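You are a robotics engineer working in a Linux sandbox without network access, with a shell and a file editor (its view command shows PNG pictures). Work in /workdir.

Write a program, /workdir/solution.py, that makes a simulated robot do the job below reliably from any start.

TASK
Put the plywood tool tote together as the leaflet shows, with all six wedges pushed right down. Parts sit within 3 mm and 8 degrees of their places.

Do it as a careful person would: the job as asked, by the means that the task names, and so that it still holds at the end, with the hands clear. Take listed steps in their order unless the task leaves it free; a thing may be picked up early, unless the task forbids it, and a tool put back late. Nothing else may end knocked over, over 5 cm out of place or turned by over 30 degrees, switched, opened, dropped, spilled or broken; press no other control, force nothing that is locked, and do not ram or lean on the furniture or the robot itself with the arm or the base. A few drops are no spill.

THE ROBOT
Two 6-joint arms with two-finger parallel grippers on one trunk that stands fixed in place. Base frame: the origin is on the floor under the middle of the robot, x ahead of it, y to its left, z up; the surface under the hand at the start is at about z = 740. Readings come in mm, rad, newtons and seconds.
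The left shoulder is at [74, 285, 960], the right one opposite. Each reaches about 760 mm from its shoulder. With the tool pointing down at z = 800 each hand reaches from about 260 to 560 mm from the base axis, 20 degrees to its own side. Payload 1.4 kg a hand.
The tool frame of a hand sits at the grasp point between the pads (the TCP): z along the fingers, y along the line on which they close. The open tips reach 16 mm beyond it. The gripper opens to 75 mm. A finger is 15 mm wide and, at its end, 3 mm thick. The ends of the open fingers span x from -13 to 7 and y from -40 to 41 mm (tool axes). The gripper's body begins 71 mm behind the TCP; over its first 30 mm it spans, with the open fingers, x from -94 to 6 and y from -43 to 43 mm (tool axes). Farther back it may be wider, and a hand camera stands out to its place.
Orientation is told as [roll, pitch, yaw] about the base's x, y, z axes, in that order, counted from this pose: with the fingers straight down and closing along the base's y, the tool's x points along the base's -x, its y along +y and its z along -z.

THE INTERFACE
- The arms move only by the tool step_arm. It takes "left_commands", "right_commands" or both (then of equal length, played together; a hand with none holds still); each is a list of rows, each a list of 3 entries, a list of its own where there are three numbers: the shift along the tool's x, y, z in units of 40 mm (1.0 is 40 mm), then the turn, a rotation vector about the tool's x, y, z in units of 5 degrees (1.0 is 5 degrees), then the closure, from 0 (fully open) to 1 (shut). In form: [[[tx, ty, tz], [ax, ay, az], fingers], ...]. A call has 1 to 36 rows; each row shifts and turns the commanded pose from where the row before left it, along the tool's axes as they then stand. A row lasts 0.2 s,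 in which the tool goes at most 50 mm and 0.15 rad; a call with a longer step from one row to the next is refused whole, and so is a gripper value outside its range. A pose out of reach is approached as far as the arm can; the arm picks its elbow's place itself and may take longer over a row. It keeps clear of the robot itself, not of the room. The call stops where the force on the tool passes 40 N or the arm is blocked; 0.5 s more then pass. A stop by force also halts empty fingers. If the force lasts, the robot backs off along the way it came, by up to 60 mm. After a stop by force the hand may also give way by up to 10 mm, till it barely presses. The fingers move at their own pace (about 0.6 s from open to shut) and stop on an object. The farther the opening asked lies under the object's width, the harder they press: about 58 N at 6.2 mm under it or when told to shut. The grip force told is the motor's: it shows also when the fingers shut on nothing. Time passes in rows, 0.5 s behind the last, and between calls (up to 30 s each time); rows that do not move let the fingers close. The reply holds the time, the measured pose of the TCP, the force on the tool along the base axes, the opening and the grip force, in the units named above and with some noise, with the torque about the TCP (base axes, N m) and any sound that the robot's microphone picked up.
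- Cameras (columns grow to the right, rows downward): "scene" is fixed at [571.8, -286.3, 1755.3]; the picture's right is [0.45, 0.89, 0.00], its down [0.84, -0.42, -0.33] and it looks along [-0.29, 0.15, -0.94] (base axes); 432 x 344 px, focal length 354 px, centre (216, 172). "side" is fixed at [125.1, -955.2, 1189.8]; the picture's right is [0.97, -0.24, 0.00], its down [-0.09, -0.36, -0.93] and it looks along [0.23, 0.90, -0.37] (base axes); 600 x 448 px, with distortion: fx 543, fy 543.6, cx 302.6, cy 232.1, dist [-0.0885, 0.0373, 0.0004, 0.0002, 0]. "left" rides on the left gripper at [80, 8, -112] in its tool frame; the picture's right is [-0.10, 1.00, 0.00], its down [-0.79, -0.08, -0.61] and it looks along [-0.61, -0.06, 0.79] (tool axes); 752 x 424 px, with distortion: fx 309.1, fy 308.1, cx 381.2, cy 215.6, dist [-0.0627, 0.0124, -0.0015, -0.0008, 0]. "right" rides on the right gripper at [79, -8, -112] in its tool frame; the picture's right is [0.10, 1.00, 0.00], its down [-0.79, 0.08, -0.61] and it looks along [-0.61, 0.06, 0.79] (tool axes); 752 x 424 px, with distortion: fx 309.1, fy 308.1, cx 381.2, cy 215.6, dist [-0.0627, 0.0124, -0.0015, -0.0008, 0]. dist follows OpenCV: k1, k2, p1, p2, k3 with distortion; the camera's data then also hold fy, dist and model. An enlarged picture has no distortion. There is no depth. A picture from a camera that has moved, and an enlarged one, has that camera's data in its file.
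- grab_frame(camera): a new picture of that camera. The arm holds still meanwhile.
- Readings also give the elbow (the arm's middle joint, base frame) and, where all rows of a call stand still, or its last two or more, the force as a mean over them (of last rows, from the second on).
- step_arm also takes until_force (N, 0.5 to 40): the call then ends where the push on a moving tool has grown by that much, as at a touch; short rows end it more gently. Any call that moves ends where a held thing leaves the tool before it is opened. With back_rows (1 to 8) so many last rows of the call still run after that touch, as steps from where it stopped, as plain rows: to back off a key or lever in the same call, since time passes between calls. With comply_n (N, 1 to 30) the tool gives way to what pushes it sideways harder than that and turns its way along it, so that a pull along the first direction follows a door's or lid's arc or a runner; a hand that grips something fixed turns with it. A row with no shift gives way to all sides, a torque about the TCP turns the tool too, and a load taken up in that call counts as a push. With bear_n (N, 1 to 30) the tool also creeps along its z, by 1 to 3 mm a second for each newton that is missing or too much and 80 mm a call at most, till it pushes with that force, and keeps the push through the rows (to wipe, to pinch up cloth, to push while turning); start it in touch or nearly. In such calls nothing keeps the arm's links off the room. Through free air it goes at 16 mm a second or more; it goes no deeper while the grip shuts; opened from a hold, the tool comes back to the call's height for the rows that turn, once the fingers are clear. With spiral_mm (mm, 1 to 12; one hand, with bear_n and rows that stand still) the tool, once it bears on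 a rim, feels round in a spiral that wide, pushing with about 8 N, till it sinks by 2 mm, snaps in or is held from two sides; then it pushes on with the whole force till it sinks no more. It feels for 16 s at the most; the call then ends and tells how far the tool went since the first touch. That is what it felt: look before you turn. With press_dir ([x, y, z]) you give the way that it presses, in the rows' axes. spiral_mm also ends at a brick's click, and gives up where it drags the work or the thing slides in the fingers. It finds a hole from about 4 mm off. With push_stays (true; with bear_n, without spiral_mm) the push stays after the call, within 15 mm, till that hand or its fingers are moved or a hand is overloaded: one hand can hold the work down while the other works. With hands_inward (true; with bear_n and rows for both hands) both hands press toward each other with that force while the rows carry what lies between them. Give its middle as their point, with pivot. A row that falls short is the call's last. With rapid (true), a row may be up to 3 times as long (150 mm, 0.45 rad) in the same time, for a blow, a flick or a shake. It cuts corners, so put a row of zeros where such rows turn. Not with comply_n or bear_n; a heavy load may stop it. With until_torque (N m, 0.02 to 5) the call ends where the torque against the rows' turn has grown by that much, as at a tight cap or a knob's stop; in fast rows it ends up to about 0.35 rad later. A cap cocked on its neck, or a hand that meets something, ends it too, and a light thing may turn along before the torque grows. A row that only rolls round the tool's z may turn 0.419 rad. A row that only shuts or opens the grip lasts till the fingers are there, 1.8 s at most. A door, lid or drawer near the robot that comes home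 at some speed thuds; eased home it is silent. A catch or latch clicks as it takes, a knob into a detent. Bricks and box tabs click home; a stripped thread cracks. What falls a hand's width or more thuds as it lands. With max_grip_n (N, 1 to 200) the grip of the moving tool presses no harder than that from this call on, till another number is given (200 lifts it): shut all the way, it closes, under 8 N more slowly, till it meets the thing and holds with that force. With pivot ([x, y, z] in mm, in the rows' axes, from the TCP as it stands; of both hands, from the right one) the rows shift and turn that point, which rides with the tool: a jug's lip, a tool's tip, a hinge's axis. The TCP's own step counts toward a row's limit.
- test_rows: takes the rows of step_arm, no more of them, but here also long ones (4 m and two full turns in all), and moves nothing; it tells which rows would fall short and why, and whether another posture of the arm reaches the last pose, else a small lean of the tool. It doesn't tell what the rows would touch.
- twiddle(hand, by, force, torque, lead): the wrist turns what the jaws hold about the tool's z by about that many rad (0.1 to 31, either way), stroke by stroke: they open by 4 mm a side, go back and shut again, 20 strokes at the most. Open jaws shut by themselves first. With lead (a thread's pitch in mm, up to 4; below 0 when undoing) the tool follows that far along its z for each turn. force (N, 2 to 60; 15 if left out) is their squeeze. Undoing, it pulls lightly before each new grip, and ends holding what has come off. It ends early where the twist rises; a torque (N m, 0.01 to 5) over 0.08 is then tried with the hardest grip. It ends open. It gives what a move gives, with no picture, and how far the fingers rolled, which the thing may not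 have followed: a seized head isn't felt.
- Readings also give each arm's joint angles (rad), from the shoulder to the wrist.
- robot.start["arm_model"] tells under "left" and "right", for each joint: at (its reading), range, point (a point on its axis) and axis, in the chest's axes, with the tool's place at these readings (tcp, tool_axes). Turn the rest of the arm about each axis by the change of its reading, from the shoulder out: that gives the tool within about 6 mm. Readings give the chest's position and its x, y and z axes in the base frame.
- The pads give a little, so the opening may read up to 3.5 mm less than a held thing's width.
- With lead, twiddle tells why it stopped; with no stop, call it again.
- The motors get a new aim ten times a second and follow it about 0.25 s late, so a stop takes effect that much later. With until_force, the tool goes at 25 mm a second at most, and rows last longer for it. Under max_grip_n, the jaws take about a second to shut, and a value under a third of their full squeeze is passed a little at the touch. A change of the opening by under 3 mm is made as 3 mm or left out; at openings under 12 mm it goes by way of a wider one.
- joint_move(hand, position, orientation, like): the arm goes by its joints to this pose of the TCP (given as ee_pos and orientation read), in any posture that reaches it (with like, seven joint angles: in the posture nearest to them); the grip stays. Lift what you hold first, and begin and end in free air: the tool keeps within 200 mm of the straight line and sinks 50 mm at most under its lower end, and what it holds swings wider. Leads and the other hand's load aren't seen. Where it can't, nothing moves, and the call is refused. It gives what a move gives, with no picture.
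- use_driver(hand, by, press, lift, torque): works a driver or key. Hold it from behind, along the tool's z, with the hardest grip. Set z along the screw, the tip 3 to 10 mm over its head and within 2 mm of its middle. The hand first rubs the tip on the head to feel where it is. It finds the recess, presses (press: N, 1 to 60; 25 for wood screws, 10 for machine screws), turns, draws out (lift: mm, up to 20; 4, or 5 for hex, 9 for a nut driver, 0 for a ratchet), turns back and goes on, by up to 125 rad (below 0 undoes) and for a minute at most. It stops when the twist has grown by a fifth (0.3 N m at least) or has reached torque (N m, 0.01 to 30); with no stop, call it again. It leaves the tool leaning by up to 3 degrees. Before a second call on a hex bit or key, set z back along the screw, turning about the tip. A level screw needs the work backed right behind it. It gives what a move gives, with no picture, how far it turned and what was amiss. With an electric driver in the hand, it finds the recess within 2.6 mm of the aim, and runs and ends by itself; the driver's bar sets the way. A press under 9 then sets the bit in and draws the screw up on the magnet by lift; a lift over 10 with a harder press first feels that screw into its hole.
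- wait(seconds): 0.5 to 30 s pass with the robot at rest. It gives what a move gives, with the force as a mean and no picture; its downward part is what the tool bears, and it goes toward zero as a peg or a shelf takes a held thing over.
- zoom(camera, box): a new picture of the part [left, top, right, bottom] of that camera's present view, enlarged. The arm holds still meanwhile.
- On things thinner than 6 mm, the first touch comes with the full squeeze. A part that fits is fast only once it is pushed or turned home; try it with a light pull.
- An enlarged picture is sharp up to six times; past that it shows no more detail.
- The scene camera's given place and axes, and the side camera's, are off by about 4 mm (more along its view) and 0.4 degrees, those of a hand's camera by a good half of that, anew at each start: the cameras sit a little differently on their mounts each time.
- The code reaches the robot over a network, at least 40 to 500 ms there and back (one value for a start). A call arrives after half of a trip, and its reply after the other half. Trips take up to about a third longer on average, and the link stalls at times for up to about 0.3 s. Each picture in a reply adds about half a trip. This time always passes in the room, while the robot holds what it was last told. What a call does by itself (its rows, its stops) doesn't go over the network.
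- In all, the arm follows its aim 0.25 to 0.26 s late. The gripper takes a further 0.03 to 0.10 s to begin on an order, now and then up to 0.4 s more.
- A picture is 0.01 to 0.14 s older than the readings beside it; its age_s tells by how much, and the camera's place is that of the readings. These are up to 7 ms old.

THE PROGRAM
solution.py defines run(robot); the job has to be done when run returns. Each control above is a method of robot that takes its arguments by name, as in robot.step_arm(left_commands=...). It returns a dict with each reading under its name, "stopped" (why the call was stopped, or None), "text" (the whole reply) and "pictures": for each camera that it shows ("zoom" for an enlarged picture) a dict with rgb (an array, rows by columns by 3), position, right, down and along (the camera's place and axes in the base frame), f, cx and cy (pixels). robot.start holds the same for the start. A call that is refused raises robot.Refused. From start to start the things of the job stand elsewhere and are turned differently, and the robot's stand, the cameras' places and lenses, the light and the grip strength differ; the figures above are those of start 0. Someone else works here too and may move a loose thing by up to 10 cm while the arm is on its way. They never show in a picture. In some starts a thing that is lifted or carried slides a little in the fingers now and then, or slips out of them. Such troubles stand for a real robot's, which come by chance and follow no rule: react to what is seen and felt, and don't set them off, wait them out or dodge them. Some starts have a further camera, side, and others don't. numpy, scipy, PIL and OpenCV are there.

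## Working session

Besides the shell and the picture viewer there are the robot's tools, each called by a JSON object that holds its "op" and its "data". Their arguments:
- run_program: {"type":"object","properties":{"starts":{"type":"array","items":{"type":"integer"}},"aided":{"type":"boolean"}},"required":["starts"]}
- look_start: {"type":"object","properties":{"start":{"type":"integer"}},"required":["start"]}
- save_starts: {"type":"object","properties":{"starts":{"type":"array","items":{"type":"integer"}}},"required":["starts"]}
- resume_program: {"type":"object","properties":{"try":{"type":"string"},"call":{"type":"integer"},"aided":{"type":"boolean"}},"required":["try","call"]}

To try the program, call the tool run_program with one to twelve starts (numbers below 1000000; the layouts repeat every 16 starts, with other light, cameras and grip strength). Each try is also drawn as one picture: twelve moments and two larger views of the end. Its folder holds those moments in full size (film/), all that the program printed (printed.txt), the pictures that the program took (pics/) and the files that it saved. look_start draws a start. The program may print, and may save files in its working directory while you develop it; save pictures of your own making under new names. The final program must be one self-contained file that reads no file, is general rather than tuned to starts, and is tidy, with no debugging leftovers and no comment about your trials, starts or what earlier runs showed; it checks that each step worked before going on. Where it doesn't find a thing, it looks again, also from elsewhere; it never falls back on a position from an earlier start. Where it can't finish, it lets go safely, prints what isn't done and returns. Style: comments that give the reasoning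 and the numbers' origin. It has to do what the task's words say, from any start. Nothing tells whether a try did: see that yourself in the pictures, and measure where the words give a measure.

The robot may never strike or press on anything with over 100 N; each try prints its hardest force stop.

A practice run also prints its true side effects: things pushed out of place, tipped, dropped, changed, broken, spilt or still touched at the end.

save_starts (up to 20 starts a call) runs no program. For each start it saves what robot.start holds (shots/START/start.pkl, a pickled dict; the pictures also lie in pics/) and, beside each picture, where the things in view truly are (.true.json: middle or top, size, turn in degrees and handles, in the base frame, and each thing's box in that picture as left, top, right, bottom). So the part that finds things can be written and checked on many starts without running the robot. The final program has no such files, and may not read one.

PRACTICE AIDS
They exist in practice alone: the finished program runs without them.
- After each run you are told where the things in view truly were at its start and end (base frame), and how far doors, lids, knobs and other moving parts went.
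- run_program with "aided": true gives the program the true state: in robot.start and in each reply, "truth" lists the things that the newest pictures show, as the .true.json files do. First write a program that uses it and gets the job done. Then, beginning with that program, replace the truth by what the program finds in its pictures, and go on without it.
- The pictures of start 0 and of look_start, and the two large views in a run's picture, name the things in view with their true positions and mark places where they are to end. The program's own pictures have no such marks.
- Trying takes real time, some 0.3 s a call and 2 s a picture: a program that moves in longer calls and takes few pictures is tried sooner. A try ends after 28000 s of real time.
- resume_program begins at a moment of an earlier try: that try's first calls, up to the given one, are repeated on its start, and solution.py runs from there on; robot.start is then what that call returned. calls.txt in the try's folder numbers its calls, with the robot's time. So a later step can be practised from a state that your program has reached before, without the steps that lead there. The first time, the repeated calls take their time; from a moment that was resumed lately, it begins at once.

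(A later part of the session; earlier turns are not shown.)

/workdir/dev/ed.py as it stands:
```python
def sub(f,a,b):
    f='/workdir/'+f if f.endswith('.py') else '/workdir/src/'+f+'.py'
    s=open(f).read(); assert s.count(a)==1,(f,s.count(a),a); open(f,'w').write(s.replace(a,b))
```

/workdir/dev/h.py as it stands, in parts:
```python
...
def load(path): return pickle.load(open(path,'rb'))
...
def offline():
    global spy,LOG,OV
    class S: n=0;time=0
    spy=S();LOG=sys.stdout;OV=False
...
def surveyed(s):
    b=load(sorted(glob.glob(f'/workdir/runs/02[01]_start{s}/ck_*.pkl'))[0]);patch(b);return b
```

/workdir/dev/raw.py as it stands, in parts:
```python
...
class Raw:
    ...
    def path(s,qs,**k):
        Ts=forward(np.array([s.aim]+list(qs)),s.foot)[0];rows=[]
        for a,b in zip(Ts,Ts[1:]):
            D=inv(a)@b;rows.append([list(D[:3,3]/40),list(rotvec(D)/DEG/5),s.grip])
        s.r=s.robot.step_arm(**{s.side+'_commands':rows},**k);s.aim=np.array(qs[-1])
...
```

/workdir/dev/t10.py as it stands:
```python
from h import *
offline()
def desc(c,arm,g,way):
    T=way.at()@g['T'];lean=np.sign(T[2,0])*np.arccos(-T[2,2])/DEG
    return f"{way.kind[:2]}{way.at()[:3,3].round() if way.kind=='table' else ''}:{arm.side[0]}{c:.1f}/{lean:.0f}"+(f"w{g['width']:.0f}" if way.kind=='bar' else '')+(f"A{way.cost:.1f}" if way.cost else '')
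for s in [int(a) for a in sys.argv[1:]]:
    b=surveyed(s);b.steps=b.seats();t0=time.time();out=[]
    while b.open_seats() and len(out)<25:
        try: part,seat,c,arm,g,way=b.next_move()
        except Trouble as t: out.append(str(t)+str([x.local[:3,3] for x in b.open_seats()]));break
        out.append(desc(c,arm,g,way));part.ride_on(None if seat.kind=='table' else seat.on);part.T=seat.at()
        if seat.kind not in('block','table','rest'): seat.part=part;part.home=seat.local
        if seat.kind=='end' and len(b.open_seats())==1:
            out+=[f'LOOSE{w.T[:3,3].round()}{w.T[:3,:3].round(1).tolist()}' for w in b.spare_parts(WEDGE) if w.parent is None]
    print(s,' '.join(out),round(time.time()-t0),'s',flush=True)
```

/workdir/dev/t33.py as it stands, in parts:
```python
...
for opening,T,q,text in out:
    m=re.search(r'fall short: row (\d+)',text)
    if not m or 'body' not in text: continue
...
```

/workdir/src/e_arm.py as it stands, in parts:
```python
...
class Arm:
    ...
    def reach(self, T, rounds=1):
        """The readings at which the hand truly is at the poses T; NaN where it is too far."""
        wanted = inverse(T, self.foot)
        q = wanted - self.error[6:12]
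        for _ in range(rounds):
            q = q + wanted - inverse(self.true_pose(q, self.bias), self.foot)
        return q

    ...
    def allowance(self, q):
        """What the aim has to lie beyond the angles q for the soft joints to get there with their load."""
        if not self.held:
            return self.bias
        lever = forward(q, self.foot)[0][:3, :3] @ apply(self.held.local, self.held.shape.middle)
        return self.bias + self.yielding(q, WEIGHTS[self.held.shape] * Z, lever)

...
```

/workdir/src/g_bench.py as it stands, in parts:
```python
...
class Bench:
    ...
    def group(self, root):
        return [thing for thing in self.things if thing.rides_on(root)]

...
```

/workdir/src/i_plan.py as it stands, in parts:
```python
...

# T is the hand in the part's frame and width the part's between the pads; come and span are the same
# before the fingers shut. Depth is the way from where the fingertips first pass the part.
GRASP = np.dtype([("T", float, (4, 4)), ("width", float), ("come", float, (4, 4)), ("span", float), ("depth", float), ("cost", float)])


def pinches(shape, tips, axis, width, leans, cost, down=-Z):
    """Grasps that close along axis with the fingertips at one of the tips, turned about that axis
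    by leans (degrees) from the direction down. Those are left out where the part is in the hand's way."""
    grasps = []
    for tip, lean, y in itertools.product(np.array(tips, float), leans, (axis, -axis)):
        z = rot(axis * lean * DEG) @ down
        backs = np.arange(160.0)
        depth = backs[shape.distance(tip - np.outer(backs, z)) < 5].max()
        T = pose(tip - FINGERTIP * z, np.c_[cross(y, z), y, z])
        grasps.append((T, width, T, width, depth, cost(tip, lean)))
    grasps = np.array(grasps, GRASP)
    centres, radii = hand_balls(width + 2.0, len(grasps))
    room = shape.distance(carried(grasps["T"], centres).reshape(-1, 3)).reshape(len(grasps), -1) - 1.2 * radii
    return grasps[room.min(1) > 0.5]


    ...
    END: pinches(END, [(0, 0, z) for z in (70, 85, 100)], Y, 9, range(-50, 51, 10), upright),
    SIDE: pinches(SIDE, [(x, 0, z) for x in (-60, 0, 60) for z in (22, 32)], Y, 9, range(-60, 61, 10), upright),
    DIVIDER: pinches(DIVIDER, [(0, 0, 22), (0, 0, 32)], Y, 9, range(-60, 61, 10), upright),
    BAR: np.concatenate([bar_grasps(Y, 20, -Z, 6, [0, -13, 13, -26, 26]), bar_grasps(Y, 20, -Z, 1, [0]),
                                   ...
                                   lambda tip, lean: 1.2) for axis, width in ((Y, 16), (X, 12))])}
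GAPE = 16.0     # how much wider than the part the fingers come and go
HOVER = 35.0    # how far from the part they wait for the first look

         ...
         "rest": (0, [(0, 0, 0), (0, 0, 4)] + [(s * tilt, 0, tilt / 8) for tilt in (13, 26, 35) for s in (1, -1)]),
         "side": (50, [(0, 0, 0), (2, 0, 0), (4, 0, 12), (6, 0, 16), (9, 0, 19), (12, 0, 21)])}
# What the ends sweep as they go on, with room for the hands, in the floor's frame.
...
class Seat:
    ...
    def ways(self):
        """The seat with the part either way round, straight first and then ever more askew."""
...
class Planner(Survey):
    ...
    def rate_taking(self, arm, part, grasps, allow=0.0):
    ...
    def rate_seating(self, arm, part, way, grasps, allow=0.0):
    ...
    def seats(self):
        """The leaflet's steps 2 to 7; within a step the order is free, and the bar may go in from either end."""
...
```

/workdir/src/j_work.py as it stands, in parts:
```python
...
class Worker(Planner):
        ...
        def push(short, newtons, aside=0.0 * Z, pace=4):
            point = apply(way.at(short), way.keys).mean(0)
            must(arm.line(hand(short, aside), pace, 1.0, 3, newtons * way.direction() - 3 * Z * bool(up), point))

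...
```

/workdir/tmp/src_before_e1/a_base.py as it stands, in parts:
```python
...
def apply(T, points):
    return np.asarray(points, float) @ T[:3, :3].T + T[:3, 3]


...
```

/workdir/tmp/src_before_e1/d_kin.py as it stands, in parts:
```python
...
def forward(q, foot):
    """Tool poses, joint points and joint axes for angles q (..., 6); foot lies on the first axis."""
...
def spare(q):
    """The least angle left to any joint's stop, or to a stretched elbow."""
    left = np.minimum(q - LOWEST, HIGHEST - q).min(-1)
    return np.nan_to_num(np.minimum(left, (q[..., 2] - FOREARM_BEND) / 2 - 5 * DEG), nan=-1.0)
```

```bash
cd /workdir/dev; cat > t34.py <<'E'
from h import *
import re
offline()
b=surveyed(0);arm=b.arms[1]
out=load('../runs/032_start0/probe.pkl');n=0
for a,q,text in out:
    m=re.search(r'fall short: row (\d+)',text)
    if not m: continue
    n+=1;k=int(m.group(1));qq=a+(q-a)*(k-.5)/20
    T,pts,ax=forward(qq,arm.foot)
    if n<32: print(k,(qq/DEG).round(),'cam',apply(T,[87,0,-121]).round(),'tcp',T[:3,3].round(),'wrist',pts[4].round(),'elbow',pts[2].round(),text[text.find('short by'):][:28])
print(n,len(out))
ok=np.array([q for a,q,t in out if 'fall short' not in t]);print('ok range',(ok.min(0)/DEG).round(),(ok.max(0)/DEG).round())
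E
python t34.py
```

```text
11 [ 54.  12. 121.  64.  -2.   4.] cam [ 135. -185. 1019.] tcp [ 172. -151.  878.] wrist [ 220.  -76. 1025.] elbow [ 104. -239. 1218.] short by 6.0 mm and 0.035 ra
1 220
ok range [ 40.   9. 105.  38. -35. -65.] [ 76.  38. 128.  78.  15.  35.]
```

```bash
cd /workdir/dev; cat > t31.py <<'E'
from h import *
offline()
L=[]
for d in sys.argv[1:]:
  for f in glob.glob(f'../runs/{d}/ck_*.pkl'):
    b=load(f)
    L+=[np.abs(a.aim-a.q-a.allowance(a.q))/DEG for a in b.arms if not a.push.any()]
L=np.array(L);print(len(L));print(np.percentile(L,[50,90,99,100],axis=0))
E
python t31.py 031_start4 031_start13 030_start7 027_start3; cd ..; ./sl 031_start2 | cut -c1-250 | tail -32
```

```text
300
[[0.14 0.37 0.41 0.4  0.21 0.2 ]
 [0.39 0.92 0.95 0.87 0.65 0.62]
 [1.   1.28 1.96 1.52 0.92 1.02]
 [1.2  1.62 2.34 1.67 1.02 2.17]]

[ 19 28.5] ===== block [372. 102. 768.] part [337. 128. 761.] left 0.9 left 0.0 ask 0.0 lean 15 w 12.0 [43.8][28.5][15.3][-0.2] left[-0.2] (40, 1.0)
[ 47 74.5] ===== block [371. -83. 768.] part [405. -18. 761.] right 0.9 left 0.0 ask 0.0 lean 20 w 16.0 [42.8][28.][15.][0.1] left[-0.1] (40, 0.97)
[ 74 119.4] ===== block [369. -37. 768.] part [ 404. -105. 761.] left 1.2 left 0.0 ask 0.0 lean 35 w 16.0 [43.3][24.3][26.][17.4][0.3] left[0.2] (34, 1.0)
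[ 105 170.2] ===== rest [ 546. -453. 748.] part [644. 68. 767.] right 3.4 left 4 ask 0.5 lean 20 w 20.0 [26.2 27.2][5.7 6.2] left[0.7 0.8] (277, 0.96)
[ 125 206.3] ===== rest [ 539. -473. 748.] part [650. 66. 768.] right 3.5 left 4 ask 0.5 lean 20 w 20.0 [23. 23.][4.1 4.4] left[0.7 0.9] (228, 0.94)
[ 144 239.1] ===== end [503. -59. 740.] part [ 516. -368. 749.] right 1.7 left 0 ask 0.0 lean 40 w 9.0  d0.24 [51.4 51.4][46.4 46.3][3.7 6.1][-0.1 -0. ] left[-0.2 0.1] (239, 0.88)
[ 180 297.1] ===== end [534. 147. 740.] part [518. 424. 749.] left 1.7 left 0 ask 0.0 lean 40 w 9.0  d0.23 [54.5 55.1][43.1 42.8][13.1 11.8][0.2 0.2] left[-0.9 -0.6] (235, 0.79)
[ 217 357.7] ===== wedge [563. 154. 776.] part [369. 102. 768.] left 5.7 left 0.0 ask 0.6 lean 6 w 16.0  d0.54 [46.6][28.2][26.1][20.4]
[ 247 436.7] stirred 2.5 [-2.8 0.7 -0.2] [12.1][-0.9] left[1.] (25, 1.0)
[ 261 455.7] PRESS left 12 lean 36 2.1  left[0.3] (53, 1.0) left[0.3] (53, 1.0)
[ 270 475.2] ===== wedge [529. -73. 776.] part [368. -82. 768.] right 4.7 left 8.2 ask 2.1 lean 45 w 16.0  d1.2313170058517078 [43.3][26.2][25.1][17.4][11.6] left[7.1] (47, 1.0)
[ 308 546.1] PRESS right 12 lean 42 1.8  left[6.9] (60, 0.98) left[0.1] (52, 1.0)
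[ 317 565.8] ===== wedge [465. -77. 776.] part [367. 57. 768.] right 5.7 left 14 ask 3.3 lean 46 w 16.0  d0.44 [43.7][24.7][16.6][6.2] left[0.1] (46, 1.0)
[ 353 632.3] PRESS right 12 lean 31 1.8  left[-0.4] (50, 0.92) left[-0.7] (47, 1.0)
[ 362 651.7] ===== wedge [501. 154. 776.] part [367. 148. 768.] left 2.9 left 0.0 ask 0.0 lean 25 w 16.0  d0.41 [43.2][26.][13.1][-0.1] left[1.2] (25, 0.96)
[ 397 715.1] PRESS left 12 lean 35 1.9  left[0.2] (53, 1.0) left[0.1] (53, 1.0)
[ 406 734.8] ===== side [566. 29. 776.] part [ 514. -313. 749.] right 3.7 left 0 ask 0.4 lean 40 w 9.0  d0.44 [75.3 75.4][61.1 60.8][48.5 48.4][38.2 35.4][37.1 33.9][35.8 32.6][34.9 30.5]
[ 448 814.7] stirred 2.5 [ 0.4 -3.4 0. ] [32.3 26.4]
[ 452 823.4] stirred 3.5 [ 1.1 -3.7 0.1] [30.9 16.7]
[ 456 832.9] stirred 5 [ 2.3 -2.9 0.2] [27.2 14.9]
[ 458 832.9] TROUBLE the right hand can't reach [564. -3. 843.] 
[ 474 860.0] TROUBLE the floor is not to be seen 
[ 487 878.3] TROUBLE the floor is not to be seen 
[ 500 896.0] TROUBLE the floor is not to be seen 
[ 502 904.7] TROUBLE the holder is not where it should be 
[ 504 907.0] TROUBLE the holder is not where it should be 
[ 506 909.2] TROUBLE the holder is not where it should be 
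```

```bash
cd /workdir; W=200 ./lg 031_start2 406 | head -50; python - <<'E'
import pickle,numpy as np
c=pickle.load(open('/workdir/runs/031_start2/calls.pkl','rb'))
for n,name,k,r in c:
    if 424<=n<=464 and 'right_commands' in k:
        print(n,len(k['right_commands']),r['right_ee_pos'],r['right_orientation'],r['right_wrist_force'],r['right_torque'])
E
ls runs/031_start2/o04[2-5]*
```

```text
[ 406 734.8] left at [0.1] [[0.5, 0.1, 0.0]] [-0.5 0.3 -0.2] (53, 1.0)
[ 406 734.8] CHECKPOINT 406 cpu 117
[ 406 734.8] ===== side [566. 29. 776.] part [ 514. -313. 749.] right 3.7 left 0 ask 0.4 lean 40 w 9.0
[ 412 746.5] take miss 1.04 [ 2.04 0.31 -1.38 0.17 0.14 -0.17]
[ 413 748.4] gap 8.4
[ 415 750.7] in hand [ 2. 0.2 -1.1 0.2 0.1 -0.2] (55, 0.89)
[ 415 750.7] CHECKPOINT 415 cpu 118
[ 416 756.1] way side left 12 ask 1.3
[ 418 759.4] doubt with other 0.44
[ 420 759.4] in hand [ 1.8 0.1 -0.9 0.1 0.1 0.1] (181, 0.90)
[ 420 759.4] at [75.3 75.4] [[-19.5, 11.6, -0.8], [-19.6, 4.0, -0.3]] [-0.8 -0.1 -2.1]
[ 425 770.2] in hand [ 1.2 0. -0.6 0.1 0.2 0. ] (192, 0.89)
[ 425 770.2] at [61.1 60.8] [[-0.1, 1.0, -0.1], [-0.1, -0.6, 0.0]] [-0.2 -0.1 -0.4]
[ 428 774.4] in hand [ 1.6 0.1 -0.8 -0.1 0.2 0.1] (181, 0.90)
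[ 428 774.4] at [48.5 48.4] [[0.8, 0.9, -0.1], [0.8, 0.4, -0.0]] [-0.3 -0.1 -0.1]
[ 433 783.7] in hand [ 1.9 0.2 -1. -0.1 0.3 0.1] (175, 0.88)
[ 433 783.7] at [38.2 35.4] [[-2.4, 0.2, -0.0], [-2.4, -0.3, 0.0]] [-0.1 -0.8 -0.1]
[ 438 792.7] in hand [ 2.2 0.2 -1.3 -0.1 0.3 0. ] (172, 0.86)
[ 438 792.7] at [37.1 33.9] [[-3.3, 0.2, -0.0], [-3.3, -0.9, 0.1]] [-0.1 -0.9 -0.2]
[ 443 801.7] in hand [ 2.1 0.2 -1.2 -0.1 0.5 0.1] (174, 0.87)
[ 443 801.7] at [35.8 32.6] [[-2.3, -0.1, 0.0], [-2.4, -0.9, 0.1]] [ 0. -0.9 -0.1]
[ 446 806.0] in hand [ 1.9 0.1 -1. 0.1 0.6 -0.1] (171, 0.85)
[ 446 806.0] at [34.9 30.5] [[-3.3, -0.2, 0.0], [-3.4, -1.1, 0.1]] [ 0.3 -1.2 -0.2]
[ 448 814.7] stirred 2.5 [ 0.4 -3.4 0. ]
[ 450 814.7] in hand [ 1.9 0.2 -1.5 0.4 1.7 -0.1] (157, 0.93)
[ 450 814.7] at [32.3 26.4] [[-0.2, -0.6, 0.0], [-0.3, -0.8, 0.1]] [ 0.6 -1.6 0.1]
[ 452 823.4] stirred 3.5 [ 1.1 -3.7 0.1]
[ 454 823.4] in hand [ 1.2 0.3 -0.7 0.5 5.4 -0.2] (153, 0.91)
[ 454 823.4] at [30.9 16.7] [[1.1, -1.1, 0.1], [0.6, -1.2, 0.1]] [ 0.8 -3.9 0.3]
[ 456 832.9] stirred 5 [ 2.3 -2.9 0.2]
[ 458 832.9] in hand [ 0.6 0.2 -1.2 0.7 9. -0.2] (163, 0.92)
[ 458 832.9] at [27.2 14.9] [[0.8, -1.3, 0.1], [0.4, -0.8, 0.1]] [ 1.4 -3.3 0.4]
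[ 458 832.9] TROUBLE the right hand can't reach [564. -3. 843.]
[ 458 832.9] CHECKPOINT 458 cpu 126
[ 474 860.0] TROUBLE the floor is not to be seen
[ 474 860.0] CHECKPOINT 474 cpu 128
[ 487 878.3] TROUBLE the floor is not to be seen
[ 487 878.3] CHECKPOINT 487 cpu 130
[ 500 896.0] TROUBLE the floor is not to be seen
[ 502 904.7] in hand [ 0.6 0.3 -1.1 0.2 9.7 -0.5] (65, 0.90)
[ 502 904.7] TROUBLE the holder is not where it should be
[ 504 907.0] in hand [ 0.6 0.3 -1.1 0.2 9.7 -0.4] (65, 0.89)
[ 504 907.0] TROUBLE the holder is not where it should be
[ 506 909.2] in hand [ 0.6 0.3 -1.1 0.2 9.7 -0.4] (65, 0.87)
[ 506 909.2] TROUBLE the holder is not where it should be
426 9 [558.4, 5.1, 860.3] [-0.114, -0.695, 1.539] [1.3, 1.2, -0.4] [0.01, 0.01, 0.0]
429 9 [559.7, 5.8, 850.1] [-0.112, -0.701, 1.543] [1.0, 0.3, -0.6] [-0.01, 0.04, -0.05]
430 8 [559.6, 7.7, 848.0] [-0.11, -0.71, 1.541] [-1.0, -1.1, -1.7] [0.08, -0.03, -0.02]
431 8 [559.2, 9.0, 847.8] [-0.11, -0.705, 1.543] [-1.8, -0.3, 0.8] [0.1, 0.05, 0.04]
434 8 [559.6, 9.1, 847.5] [-0.11, -0.702, 1.545] [-0.6, 0.3, 0.4] [0.14, 0.08, -0.02]
435 8 [560.1, 8.7, 847.6] [-0.11, -0.7, 1.543] [0.6, 1.0, 1.4] [0.17, 0.08, -0.05]
436 8 [561.0, 8.6, 845.9] [-0.112, -0.705, 1.546] [0.1, -0.7, 1.8] [0.2, 0.11, 0.0]
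439 8 [561.6, 7.7, 846.2] [-0.108, -0.7, 1.546] [1.5, 0.9, 2.7] [0.24, 0.14, -0.08]
440 8 [562.3, 8.0, 844.7] [-0.108, -0.703, 1.555] [-2.1, -1.0, 1.3] [0.26, 0.14, -0.08]
441 8 [561.6, 8.9, 845.0] [-0.11, -0.702, 1.557] [3.4, 1.8, 3.2] [0.24, 0.15, -0.07]
444 9 [563.0, 10.6, 842.8] [-0.11, -0.705, 1.565] [0.9, -0.1, 4.2] [0.16, 0.23, -0.03]
447 7 [563.3, 7.7, 841.3] [-0.112, -0.702, 1.569] [-0.2, -0.4, 3.5] [0.3, 0.28, -0.03]
448 20 [563.6, 4.4, 839.4] [-0.106, -0.691, 1.568] [-0.7, 0.0, 1.9] [0.22, 0.19, 0.0]
451 7 [564.0, 3.7, 838.9] [-0.103, -0.681, 1.567] [2.3, 0.8, 4.9] [-0.01, 0.34, 0.07]
452 20 [562.8, 0.6, 833.2] [-0.101, -0.667, 1.562] [-2.3, -0.3, 1.7] [0.35, 0.17, -0.01]
455 10 [563.4, 0.7, 836.6] [-0.089, -0.609, 1.55] [2.4, -0.2, 4.6] [0.47, 0.19, -0.09]
456 20 [562.3, -1.6, 831.6] [-0.089, -0.595, 1.546] [-2.7, -0.4, 1.1] [0.25, 0.2, -0.01]
459 2 [562.4, -1.8, 832.2] [-0.084, -0.592, 1.543] [-3.3, -1.5, -0.1] [0.1, 0.15, -0.07]
460 7 [558.5, 10.3, 858.2] [-0.092, -0.63, 1.494] [1.2, 0.5, -1.5] [0.0, 0.05, 0.03]
462 36 [18.2, -464.2, 1048.5] [0.0, -0.182, -1.815] [0.4, -0.6, 0.0] [-0.04, 0.02, 0.02]
runs/031_start2/o0420_3.jpg
runs/031_start2/o0425_4.jpg
runs/031_start2/o0428_5.jpg
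runs/031_start2/o0433_6.jpg
runs/031_start2/o0438_7.jpg
runs/031_start2/o0443_8.jpg
runs/031_start2/o0446_9.jpg
runs/031_start2/o0450_0.jpg
runs/031_start2/o0454_1.jpg
runs/031_start2/o0458_2.jpg
```

```bash
cd /workdir; for r in 030_start7 031_start4 031_start13 027_start3 023_start5; do echo $r; W=200 ./lg $r | grep -v -e "in hand" -e CHECKP -e " gap " -e "take miss" -e doubt | awk '/=====/{p=($0 ~ /side|divider/)} p' | sed -e 's/^\[ *[0-9]* [0-9.]*\] //' | awk '/^at /{s=$0; sub(/\]\] .*/,"",s); gsub(/, -?0\.[0-9]\]/,"]",s); sub(/, -?[01]\.[0-9]$/,"",s); sub(/^at /,"",s); printf " %s",s; next} {printf "\n%s", substr($0,1,70)}' ; echo; done | cut -c1-330 | grep -v -e "=====" | head -90
```

```text
030_start7

way side left 0 ask 0.4 [62.8 61.9] [[-3.8, -4.1], [-3.9, -0.6 [53.5 53.2] [[0.2, -1.5], [0.2, -2.7 [62.2 61.7] [[-0.8, -0.6], [-0.8, -0.0 [51.1 51.4] [[-0.5, 3.2], [-0.5, 2.2 [31.4 30.8] [[-1.1, -2.0], [-1.1, -1.1 [31.2 31.1] [[0.9, -0.3], [0.9, -2.1 [33.2 33. ] [[-1.1, -1.0], [-1.1, -0.2 [25.6 26.3] [[0.9, -1.0], [0.9, -0.2
stirred 2.5 [0.6 0.9 0. ] [17.5 12.5] [[-1.1, -1.2], [-1.2, -0.9 [-0.1 0.2] [[0.3, -0.3], [0.3, -0.8
left at [-0.4 0. ] [[0.5, 1.1, 0.0], [0.5, 0.6, 0.0]] [-1.3 0.1 -0.1] 
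way side left 0 ask 0.0 [74. 74.8] [[3.7, 5.0], [3.7, 3.9 [61.6 61.7] [[0.1, 0.9], [0.1, 0.4 [49.2 48.8] [[-1.0, -0.1], [-1.0, -0.4 [37.4 37.2] [[-1.1, 0.1], [-1.1, 0.2 [27.4 26.8] [[-0.7, 0.9], [-0.7, -0.2
stirred 2.5 [-0.3 -0.7 0. ] [18.2 20.3] [[1.1, -0.6], [1.1, -0.6 [0.3 0.5] [[0.0, -0.6], [0.0, -0.6
left at [-0.3 -0.3] [[0.2, -0.2, 0.0], [0.2, -0.5, 0.0]] [-0.4 -0. -0.
DOUBTED [('rest', array([659., 22., 740.]))]
way divider left 0 ask 0.0 [79.8 78.8] [[1.7, 2.5], [2.6, 2.5 [59.4 59.9] [[0.3, 0.5], [-0.2, 0.5 [46.5 46.7] [[0.7, 0.9], [0.5, 0.9 [31.1 31.7] [[0.8, -0.5], [0.8, -0.5 [19.9 20.2] [[0.7, 0.2], [0.3, 0.2 [-0. -0.] [[1.6, -0.8], [1.7, -0.8
left at [-0.3 -0.2] [[2.1, -0.5, 0.0], [1.8, -0.5, 0.0]] [ 0.1 0.5 -0.
way divider left 0 ask 0.0 [79.6 79.8] [[-0.8, 1.9], [-0.0, 1.9 [59.4 58.4] [[0.3, -0.4], [0.2, -0.4 [45.4 44.9] [[-1.4, -0.1], [-1.6, -0.1 [30.3 30.3] [[0.2, -0.3], [0.2, -0.3 [26.6 27.4] [[2.4, 0.6], [3.5, 0.6
stirred 2.5 [-0.8 2.9 0. ] [17.4 17.4] [[-1.2, -0.8], [-1.8, -0.8 [-0.6 -0.2] [[-1.7, -0.6], [-1.7, -0.6
left at [ 0.3 -0.2] [[-1.3, -1.1, 0.0], [-1.4, -1.1, 0.0]] [ 0.2 -0.4 
031_start4

way side left 12 ask 1.3 [76. 78.5] [[-0.5, 2.1], [-0.6, 2.1 [63.5 63.5] [[0.6, -1.3], [0.6, -1.7 [60. 60.9] [[0.7, 1.4], [0.7, 1.4 [55.4 54.3] [[-0.8, -0.6], [-0.8, -0.5 [53.1 49. ] [[0.7, 2.2], [0.6, 2.9
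stirred 2.5 [-2.6 0.2 -0.2] [38.9 35.6] [[-4.0, -1.4], [-4.0, -1.0 [35.8 34.9] [[-1.8, -1.4], [-1.8, -0.5 [34.3 34.7] [[-0.7, -1.6], [-0.7, -0.5 [33.6 34. ] [[0.3, -1.8], [0.3, -0.4 [32.9 33.5] [[0.7, -2.1], [0.7, -0.5
stirred 2.5 [1.1 0.9 0.1] [31.3 32.3] [[2.3, -2.8], [2.3, -1.1
stirred 3.5 [2.7 3.5 0.2] [28.4 29.6] [[1.7, -2.5], [1.7, -0.7
stirred 5 [4. 5.4 0.3] [19.7 26.2] [[1.6, -1.3], [1.5, -0.7 [23.1 28.2] [[1.6, -1.3], [1.6, -1.5 [30.9 29.4] [[-0.9, -2.8], [-0.9, -1.8 [31. 29.8] [[-0.9, -1.6], [-0.9, -2.0 [27.2 29.7] [[0.4, -1.8], [0.3, -1.4
stirred 2.5 [1.5 0.6 0.1] [24.7 27.1] [[0.7, -0.9], [0.7, -0.7
stirred 3.5 [2.2 1.4 0.2] [25.4 26.8] [[0.8, 0.1], [0.8, -1.0
stirred 5 [2.6 2.2 0.2] [26.2 23. ] [[-0.5, 4.2], [-0.6, 0.5
TROUBLE the hand has met something
way side left 0 ask 0.4 [74.4 72.3] [[-4.5, 3.7], [-4.6, 3.4 [55.7 56.3] [[-1.6, -0.5], [-1.6, -0.1 [56.5 55.3] [[-0.0, -3.3], [-0.0, -4.2 [60.8 60.8] [[-0.1, 0.2], [-0.1, 0.1 [41.4 41.3] [[-0.9, -0.8], [-0.9, -0.7 [33.3 33.9] [[0.1, 1.1], [0.1, 0.3 [19.1 19.2] [[-0.4, 0.2], [-0.4, -0.2 [-0.2 0.2] [[-0.2, -0.6], [-0.2, -0.6
left at [-0.3 0.5] [[-0.2, 1.5, 0.0], [-0.2, 1.0, 0.0]] [-2.1 0.2 -0.1
way side left 0 ask 0.4 [59.9 62.6] [[3.4, -3.2], [3.3, -2.4 [61.6 61.2] [[-1.6, -1.2], [-1.6, -0.4 [60.4 60.7] [[-0.3, -0.7], [-0.3, 0.1 [51.4 50.8] [[-0.1, 1.6], [-0.1, 2.3 [33.4 33.1] [[-0.9, -0.1], [-0.9, -0.2 [19.7 19.2] [[0.2, -0.2], [0.2, 0.1 [0.1 0.2] [[0.7, -0.4], [0.7, -0.3
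left at [-0.4 0.4] [[0.9, 1.6, 0.0], [0.9, 1.2, 0.0]] [-2.3 0.2 -0.1] 
way divider left 0 ask 0.0 [74.3 74. ] [[-2.2, 0.7], [-0.3, 0.7 [56.7 57.4] [[0.4, -1.0], [0.9, -1.0 [58.9 59.3] [[-0.4, -0.1], [-0.4, -0.1 [50. 49.9] [[-1.3, 1.0], [-0.9, 1.0 [37.2 37. ] [[-0.9, 0.9], [-1.2, 0.9 [33.7 33.3] [[-0.9, 0.5], [-0.4, 0.5 [21.9 21.4] [[0.8, 0.8], [0.5, 0.8 [ 0.1 -0.3] [[0.5, -0.9], [1.3, -0.9
left at [0.1 0.4] [[0.6, -1.3, 0.0], [1.0, -1.3, 0.0]] [0.2 0.2 0.2] (
way divider left 0 ask 0.0 [78.1 79.1] [[-3.4, 2.5], [-3.0, 2.4 [59.2 58.7] [[0.5, 0.3], [0.3, 0.3 [53.8 54.8] [[2.4, 2.8], [3.3, 2.8
stirred 2.5 [-3.3 2.3 0. ] [43.7 43.1] [[-7.2, -1.0], [-8.3, -1.0 [31.9 31.8] [[-0.6, 0.4], [-0.4, 0.4 [21.6 22.1] [[-0.2, 0.4], [-0.1, 0.4 [-0.3 0.3] [[-0.9, -0.4], [-1.0, -0.4
left at [-0. -0.1] [[-0.8, -0.4, 0.0], [-1.1, -0.4, 0.0]] [ 0.1 -0. 0.
031_start13

TROUBLE the floor is not where it should be
way side left 0 ask 0.0 [67.6 71.7] [[5.1, -2.6], [5.1, -3.4 [55.6 56.4] [[-0.1, -1.7], [-0.1, -1.1 [58.2 58.1] [[0.6, -0.6], [0.6, 0.4 [50.6 50.5] [[0.3, -0.4], [0.3, 0.0 [36.3 35.9] [[1.1, 0.7], [1.1, 0.8 [31.8 32.2] [[-0.3, 0.6], [-0.3, 0.5 [23.4 23.2] [[-0.3, -0.0], [-0.3, 0.2 [ 0.1 -0.8] [[-0.1, -0.3], [-0.1, -0.4
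left at [-0.3 -0.5] [[0.1, 0.1, 0.0], [0.1, 0.0, 0.0]] [-0.4 -0. -0. ]
way side left 0 ask 0.0 [77.8 77. ] [[-4.4, 1.7], [-4.4, 2.3 [57.6 57.4] [[1.1, 0.2], [1.1, 0.5 [57.7 57.2] [[-0.3, 0.1], [-0.3, -1.0 [48.2 48.5] [[1.2, -0.0], [1.2, -0.9 [35.2 35. ] [[-0.2, 0.3], [-0.2, -0.2 [20.9 21. ] [[-0.5, -0.1], [-0.5, -0.6 [0.4 0.4] [[-0.2, -0.9], [-0.2, -1.2
left at [ 0.1 -0.1] [[-0.4, -0.7, -0.0], [-0.4, -0.8, 0.0]] [-0.2 -0. 
way divider left 0 ask 0.0 [76.7 77.8] [[-3.5, 0.9], [-2.7, 0.9 [57.3 56.5] [[1.4, -0.3], [1.4, -0.3 [56.1 56.2] [[-0.0, -0.7], [0.2, -0.7 [53.9 55.7] [[1.9, 3.0], [2.3, 2.9
stirred 2.5 [-2.6 2.5 -0. ] [42.5 38.5] [[-1.9, -12.8], [-1.6, -12.9 [31.1 31.4] [[0.0, 0.3], [-0.1, 0.3 [25.3 26. ] [[-0.0, 1.1], [0.4, 1.1
stirred 2.5 [-1.1 0.4 -0. ] [17.7 18.3] [[-1.2, -1.0], [-1.5, -1.0 [-0.4 -0.1] [[-0.4, -0.8], [-0.8, -0.8
left at [-0.1 -0.6] [[-0.3, -1.0, 0.0], [-0.7, -1.0, 0.0]] [ 0.2 -0.2 
way divider left 0 ask 0.0 [75. 74.5] [[-1.0, 1.0], [-0.8, 1.0 [58.1 57.8] [[-0.6, -0.1], [-0.6, -0.1 [54.8 54.2] [[-1.3, 2.0], [-0.9, 2.0
stirred 2.5 [-2.1 -0.8 -0. ] [41.3 42.1] [[7.6, -1.0], [6.0, -0.9 [31.9 32.5] [[0.2, 0.5], [0.2, 0.5 [25.5 25.3] [[0.1, 0.9], [0.6, 0.9
stirred 2.5 [-0.8 0.5 -0. ] [20.2 20.3] [[1.9, -1.0], [1.8, -1.0 [-0.2 0.1] [[1.6, -0.9], [1.6, -0.9
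left at [-0.2 -0.4] [[1.7, -0.7, 0.0], [1.5, -0.7, 0.0]] [-0.1 0.3 -0.
027_start3

way side left 0 ask 0.0 [69.5 68.5] [[-1.4, -1.7], [-1.4, 1.6 [57.7 57.1] [[0.7, 0.4], [0.7, 0.4 [38.9 38.2] [[-0.7, -2.9], [-0.7, -3.1 [33.7 34.7] [[-0.1, -0.3], [-0.1, -0.7 [14.4 15.2] [[-0.5, 1.3], [-0.5, 0.6 [-0.6 -0.5] [[-0.8, -0.2], [-0.8, -0.1
left at [-1.4 -0.2] [[-0.9, 0.6, 0.0], [-0.9, 0.1, 0.0]] [-0.2 0.4 -0.
way side left 0 ask 0.0 [73.9 74.5] [[0.1, 2.6], [0.1, -0.3 [57.2 57.7] [[0.3, -0.8], [0.3, -0.8 [37.6 38.3] [[0.5, -0.1], [0.5, 0.3 [33.1 33.2] [[-0.4, 0.4], [-0.4, -0.0 [14. 13.9] [[-0.5, 0.1], [-0.5, 0.1 [-0.5 0.2] [[0.7, -0.5], [0.6, -1.1
left at [-0.3 0.3] [[0.5, -0.7, 0.0], [0.5, -1.1, 0.0]] [-0. 0.2 -0.1]
way divider left 0 ask 0.0 [72.7 73.1] [[-1.3, 1.4], [-1.2, 1.4 [60.9 60.7] [[-0.7, -0.1], [-0.5, -0.1 [41.7 41.7] [[-1.5, -0.2], [-1.2, -0.2 [34.3 34.4] [[-1.5, -0.2], [-1.1, -0.2 [33.5 33.5] [[-0.8, -0.0], [-0.6, -0.0 [14.7 14.7] [[0.5, 0.3], [0.8, 0.3 [-0.1 0. ] [[1.9, -0.4], [1.9, -0.4
left at [-0.1 -0.1] [[1.9, -0.2, 0.0], [1.8, -0.2, 0.0]] [ 0. 0.3 -0. 
way divider left 0 ask 0.0 [75.9 77.1] [[1.3, 3.1], [0.5, 3.1 [61. 60.7] [[-0.0, 0.7], [-0.7, 0.7 [40.5 40.3] [[1.1, -0.8], [0.8, -0.8 [31.9 31.3] [[0.6, 0.4], [-0.6, 0.4 [12.6 12.2] [[-0.5, -0.4], [-1.1, -0.4 [0.1 0.3] [[-0.9, -0.8], [-1.4, -0.8
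left at [-0. 0.1] [[-0.9, -0.7, 0.0], [-1.3, -0.7, 0.0]] [-0.1 -0.2 0.
023_start5

way side left 0 ask 0.0 [73.7 75.5] [[2.2, 6.4], [2.2, 3.4 [55.4 56.8] [[1.8, -1.5], [1.8, -1.0 [61.4 61.1] [[-0.4, 0.7], [-0.4, 0.3 [45. 43.] [[-2.1, 1.0], [-2.1, 0.1 [15.4 15. ] [[-1.3, 0.7], [-1.3, 0.5 [0.3 0.4] [[-0.0, -0.6], [-0.0, -0.8
left at [-0. 0.3] [[0.5, -0.4, 0.0], [0.5, -0.9, 0.0]] [-0.1 0.1 -0.1]
way side left 0 ask 0.0 [73.1 71.4] [[0.3, -0.5], [0.3, 0.3 [59.4 58.5] [[-0.2, 0.0], [-0.2, 0.1 [40.4 40.9] [[0.3, 0.2], [0.3, 0.4 [26.7 26.6] [[-0.3, 3.7], [-0.3, 4.9 [33.4 34.4] [[-0.1, 0.1], [-0.1, 0.0 [16. 16.3] [[0.7, 0.5], [0.7, 0.6 [0.4 0.2] [[-0.5, -0.2], [-0.5, -0.6
left at [0.2 0.1] [[-0.5, 0.1, 0.0], [-0.5, -0.3, 0.0]] [-0.3 -0. -0.1
way divider left 0 ask 0.0 [70. 71.4] [[1.3, 0.9], [1.6, 0.9 [59.8 59.9] [[0.7, -0.7], [0.8, -0.7 [44.2 43.8] [[-1.2, 0.2], [-1.4, 0.2 [27.1 26.8] [[-5.1, 0.8], [-3.6, 0.8 [33.6 33.6] [[-0.8, 0.5], [-0.6, 0.5 [26.8 26.9] [[-3.2, 1.0], [-2.5, 1.0 [35. 34.9] [[0.4, -0.1], [0.3, -0.1 [33.3 33.1] [[-1.5, -0.7], [-1.6, -0.7 [33.2 32.
left at [ 0.2 -0.1] [[1.9, -1.3, 0.0], [1.8, -1.3, 0.0]] [-0.2 0.5 -0.
way divider left 0 ask 0.0 [74.5 74.7] [[-0.4, -0.8], [0.6, -0.8 [59.1 59.3] [[0.7, -1.1], [1.3, -1.1 [59.3 59.4] [[-0.8, -0.1], [-0.6, -0.1 [39.2 39.6] [[-0.8, 1.2], [-0.5, 1.2 [26.5 27. ] [[-0.7, 2.3], [-0.1, 2.3 [31.2 31. ] [[-0.8, -0.2], [-1.1, -0.2 [33. 33.1] [[0.5, 0.0], [0.8, 0.0 [26. 26.9] [[1.3, 0.5], [2.4, 0.5 [30.8 30
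left at [-0.1 0.1] [[-1.0, -0.6, 0.0], [-0.9, -0.6, 0.0]] [-0.1 -0.4 -
```

```bash
cd /workdir/dev; cat > t35.py <<'E'
from h import *
offline()
for s in (2,4,7,8,10,11,13,14):
    b=surveyed(s);b.steps=b.seats()
    ends=b.of(END);wed=b.of(WEDGE)
    for st,parts in ((b.steps[0],ends),(b.steps[1],wed)):
        for seat,p in zip(st,parts): p.parent=b.floor;p.local=seat.local;p.home=seat.local;seat.part=p
    for w in wed[4:]: b.things.remove(w)
    b.things.remove(b.bar)
    seat=max(b.steps[2],key=lambda t:t.at()[0,3]);out=[]
    for way in seat.ways()[:8]:
        for arm in b.arms:
            g=GRASPS[SIDE]
            take=np.min([b.rate_taking(arm,p,g,.6) for p in b.of(SIDE)],0)
            c=b.rate_seating(arm,b.of(SIDE)[0],way,g,.6)-way.cost
            k=(c+take+g['cost']).argmin()
            if np.isfinite(c[k]+take[k]):
                q=arm.reach(way.at(np.float64(0))@g['T'][k],2);q2=arm.reach(way.at(69.)@g['T'][k],2)
                out.append(f"{way.cost:.1f}{arm.side[0]} c{c[k]:.1f} sp{spare(q)/DEG:.0f}/{spare(q2)/DEG:.0f}")
    print(s,b.floor.T[:2,3].round(),' | '.join(out))
E
python t35.py
```

```text
2 [518.  44.] 1.3r c2.4 sp10/4 | 1.7r c1.8 sp12/7
4 [546.  39.] 1.7l c2.7 sp8/3
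7 [509.  54.] 0.0l c2.3 sp12/5 | 0.4l c1.6 sp14/8 | 1.3l c1.1 sp16/12 | 1.7l c1.1 sp18/15
8 [ 521. -186.] 0.0r c0.8 sp21/16 | 0.4r c0.9 sp20/15 | 1.3r c0.8 sp21/18 | 1.7r c2.1 sp7/7 | 1.7r c0.7 sp23/20
10 [530. -18.] 0.0r c2.1 sp12/4 | 0.4r c1.7 sp13/7 | 1.3r c1.2 sp16/11 | 1.7r c1.2 sp18/14
11 [532.  34.] 1.3l c2.5 sp9/4 | 1.7l c1.8 sp12/8
13 [492. -28.] 0.0r c1.2 sp17/12 | 0.4r c1.1 sp19/15 | 1.3r c0.9 sp21/17 | 1.7l c2.2 sp10/5 | 1.7r c1.1 sp17/13
14 [528. 104.] 
```

```bash
cd /workdir; grep -n GAPE src/*.py dev/t10.py; cp -r src tmp/src_031; python - <<'E'
import sys;sys.path.insert(0,'dev')
from ed import sub
import re
sub('i_plan','''# T is the hand in the part's frame and width the part's between the pads; come and span are the same
# before the fingers shut. Depth is the way from where the fingertips first pass the part.
GRASP = np.dtype([("T", float, (4, 4)), ("width", float), ("come", float, (4, 4)), ("span", float), ("depth", float), ("cost", float)])


def pinches(shape, tips, axis, width, leans, cost, down=-Z):''','''# T is the hand in the part's frame and width the part's between the pads; come and span are the same
# before the fingers shut. They come and go wider than the part by gape. Depth is the way from where
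# the fingertips first pass the part.
GRASP = np.dtype([("T", float, (4, 4)), ("width", float), ("come", float, (4, 4)), ("span", float),
                  ("gape", float), ("depth", float), ("cost", float)])


def pinches(shape, tips, axis, width, leans, cost, down=-Z, gape=16.0):''')
sub('i_plan','grasps.append((T, width, T, width, depth, cost(tip, lean)))','grasps.append((T, width, T, width, gape, depth, cost(tip, lean)))')
sub('i_plan','''    SIDE: pinches(SIDE, [(x, 0, z) for x in (-60, 0, 60) for z in (22, 32)], Y, 9, range(-60, 61, 10), upright),
''','''    # Far out the hand has to lean out of a side's plane; it then holds the tooth between the two upper slots.
    SIDE: np.concatenate([pinches(SIDE, [(x, 0, z) for x in (-60, 0, 60) for z in (22, 32)], Y, 9, range(-60, 61, 10), upright),
                          pinches(SIDE, [(0, 0, 39)], X, 56.6, range(-40, 41, 5), lambda tip, lean: 1.2 + abs(lean) / 50, gape=5.5)]),
''')
sub('i_plan','''GAPE = 16.0     # how much wider than the part the fingers come and go
''','')
sub('i_plan','''"side": (50, [(0, 0, 0), (2, 0, 0), (4, 0, 12), (6, 0, 16), (9, 0, 19), (12, 0, 21)])}''','''"side": (50, [(0, 0, 0), (2, 0, 0)])}''')
for f in ('i_plan','j_work','k_job'):
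    p=f'src/{f}.py';s=open(p).read()
    s=re.sub(r'((?:arm\.)?grasps?)(\["(?:span|width)"\]) \+ GAPE',r'\1\2 + \1["gape"]',s)
    open(p,'w').write(s)
E
grep -n -e GAPE -e '"gape"' src/*.py | cut -c1-170; grep -n '> 21' src/*.py | cut -c1-170
```

```text
src/i_plan.py:65:GAPE = 16.0     # how much wider than the part the fingers come and go
src/i_plan.py:161:        hands, wide = part.T @ grasps["come"], grasps["span"] + GAPE
src/i_plan.py:172:        stages = [(backed(hands, share * (grasps["depth"] + 15)), grasps["width"] + GAPE) for share in (0, 1, 0.5)]
src/j_work.py:137:        arm.opening, arm.grasp = grasp["span"] + GAPE, grasp.copy()
src/j_work.py:160:            arm.set_opening(grasp["span"] + GAPE)
src/j_work.py:352:        arm.set_opening(arm.grasp["width"] + GAPE)
src/k_job.py:160:            hands, wide = part.T @ grasps["T"], grasps["width"] + GAPE
src/k_job.py:176:        arm.set_opening(grasp["width"] + GAPE)
src/i_plan.py:9:                  ("gape", float), ("depth", float), ("cost", float)])
src/i_plan.py:164:        hands, wide = part.T @ grasps["come"], grasps["span"] + grasps["gape"]
src/i_plan.py:175:        stages = [(backed(hands, share * (grasps["depth"] + 15)), grasps["width"] + grasps["gape"]) for share in (0, 1, 0.5)]
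src/j_work.py:137:        arm.opening, arm.grasp = grasp["span"] + grasp["gape"], grasp.copy()
src/j_work.py:160:            arm.set_opening(grasp["span"] + grasp["gape"])
src/j_work.py:352:        arm.set_opening(arm.grasp["width"] + arm.grasp["gape"])
src/k_job.py:160:            hands, wide = part.T @ grasps["T"], grasps["width"] + grasps["gape"]
src/k_job.py:176:        arm.set_opening(grasp["width"] + grasp["gape"])
src/j_work.py:62:        return np.hstack([basis, loose(0, (2 * slip, 0, 0), part.T)]) if arm.grasp["width"] > 21 else basis
src/j_work.py:178:        grasp["T"], grasp["span"] = inv(arm.held.local), grasp["width"] + 4 * (grasp["width"] > 21)
```

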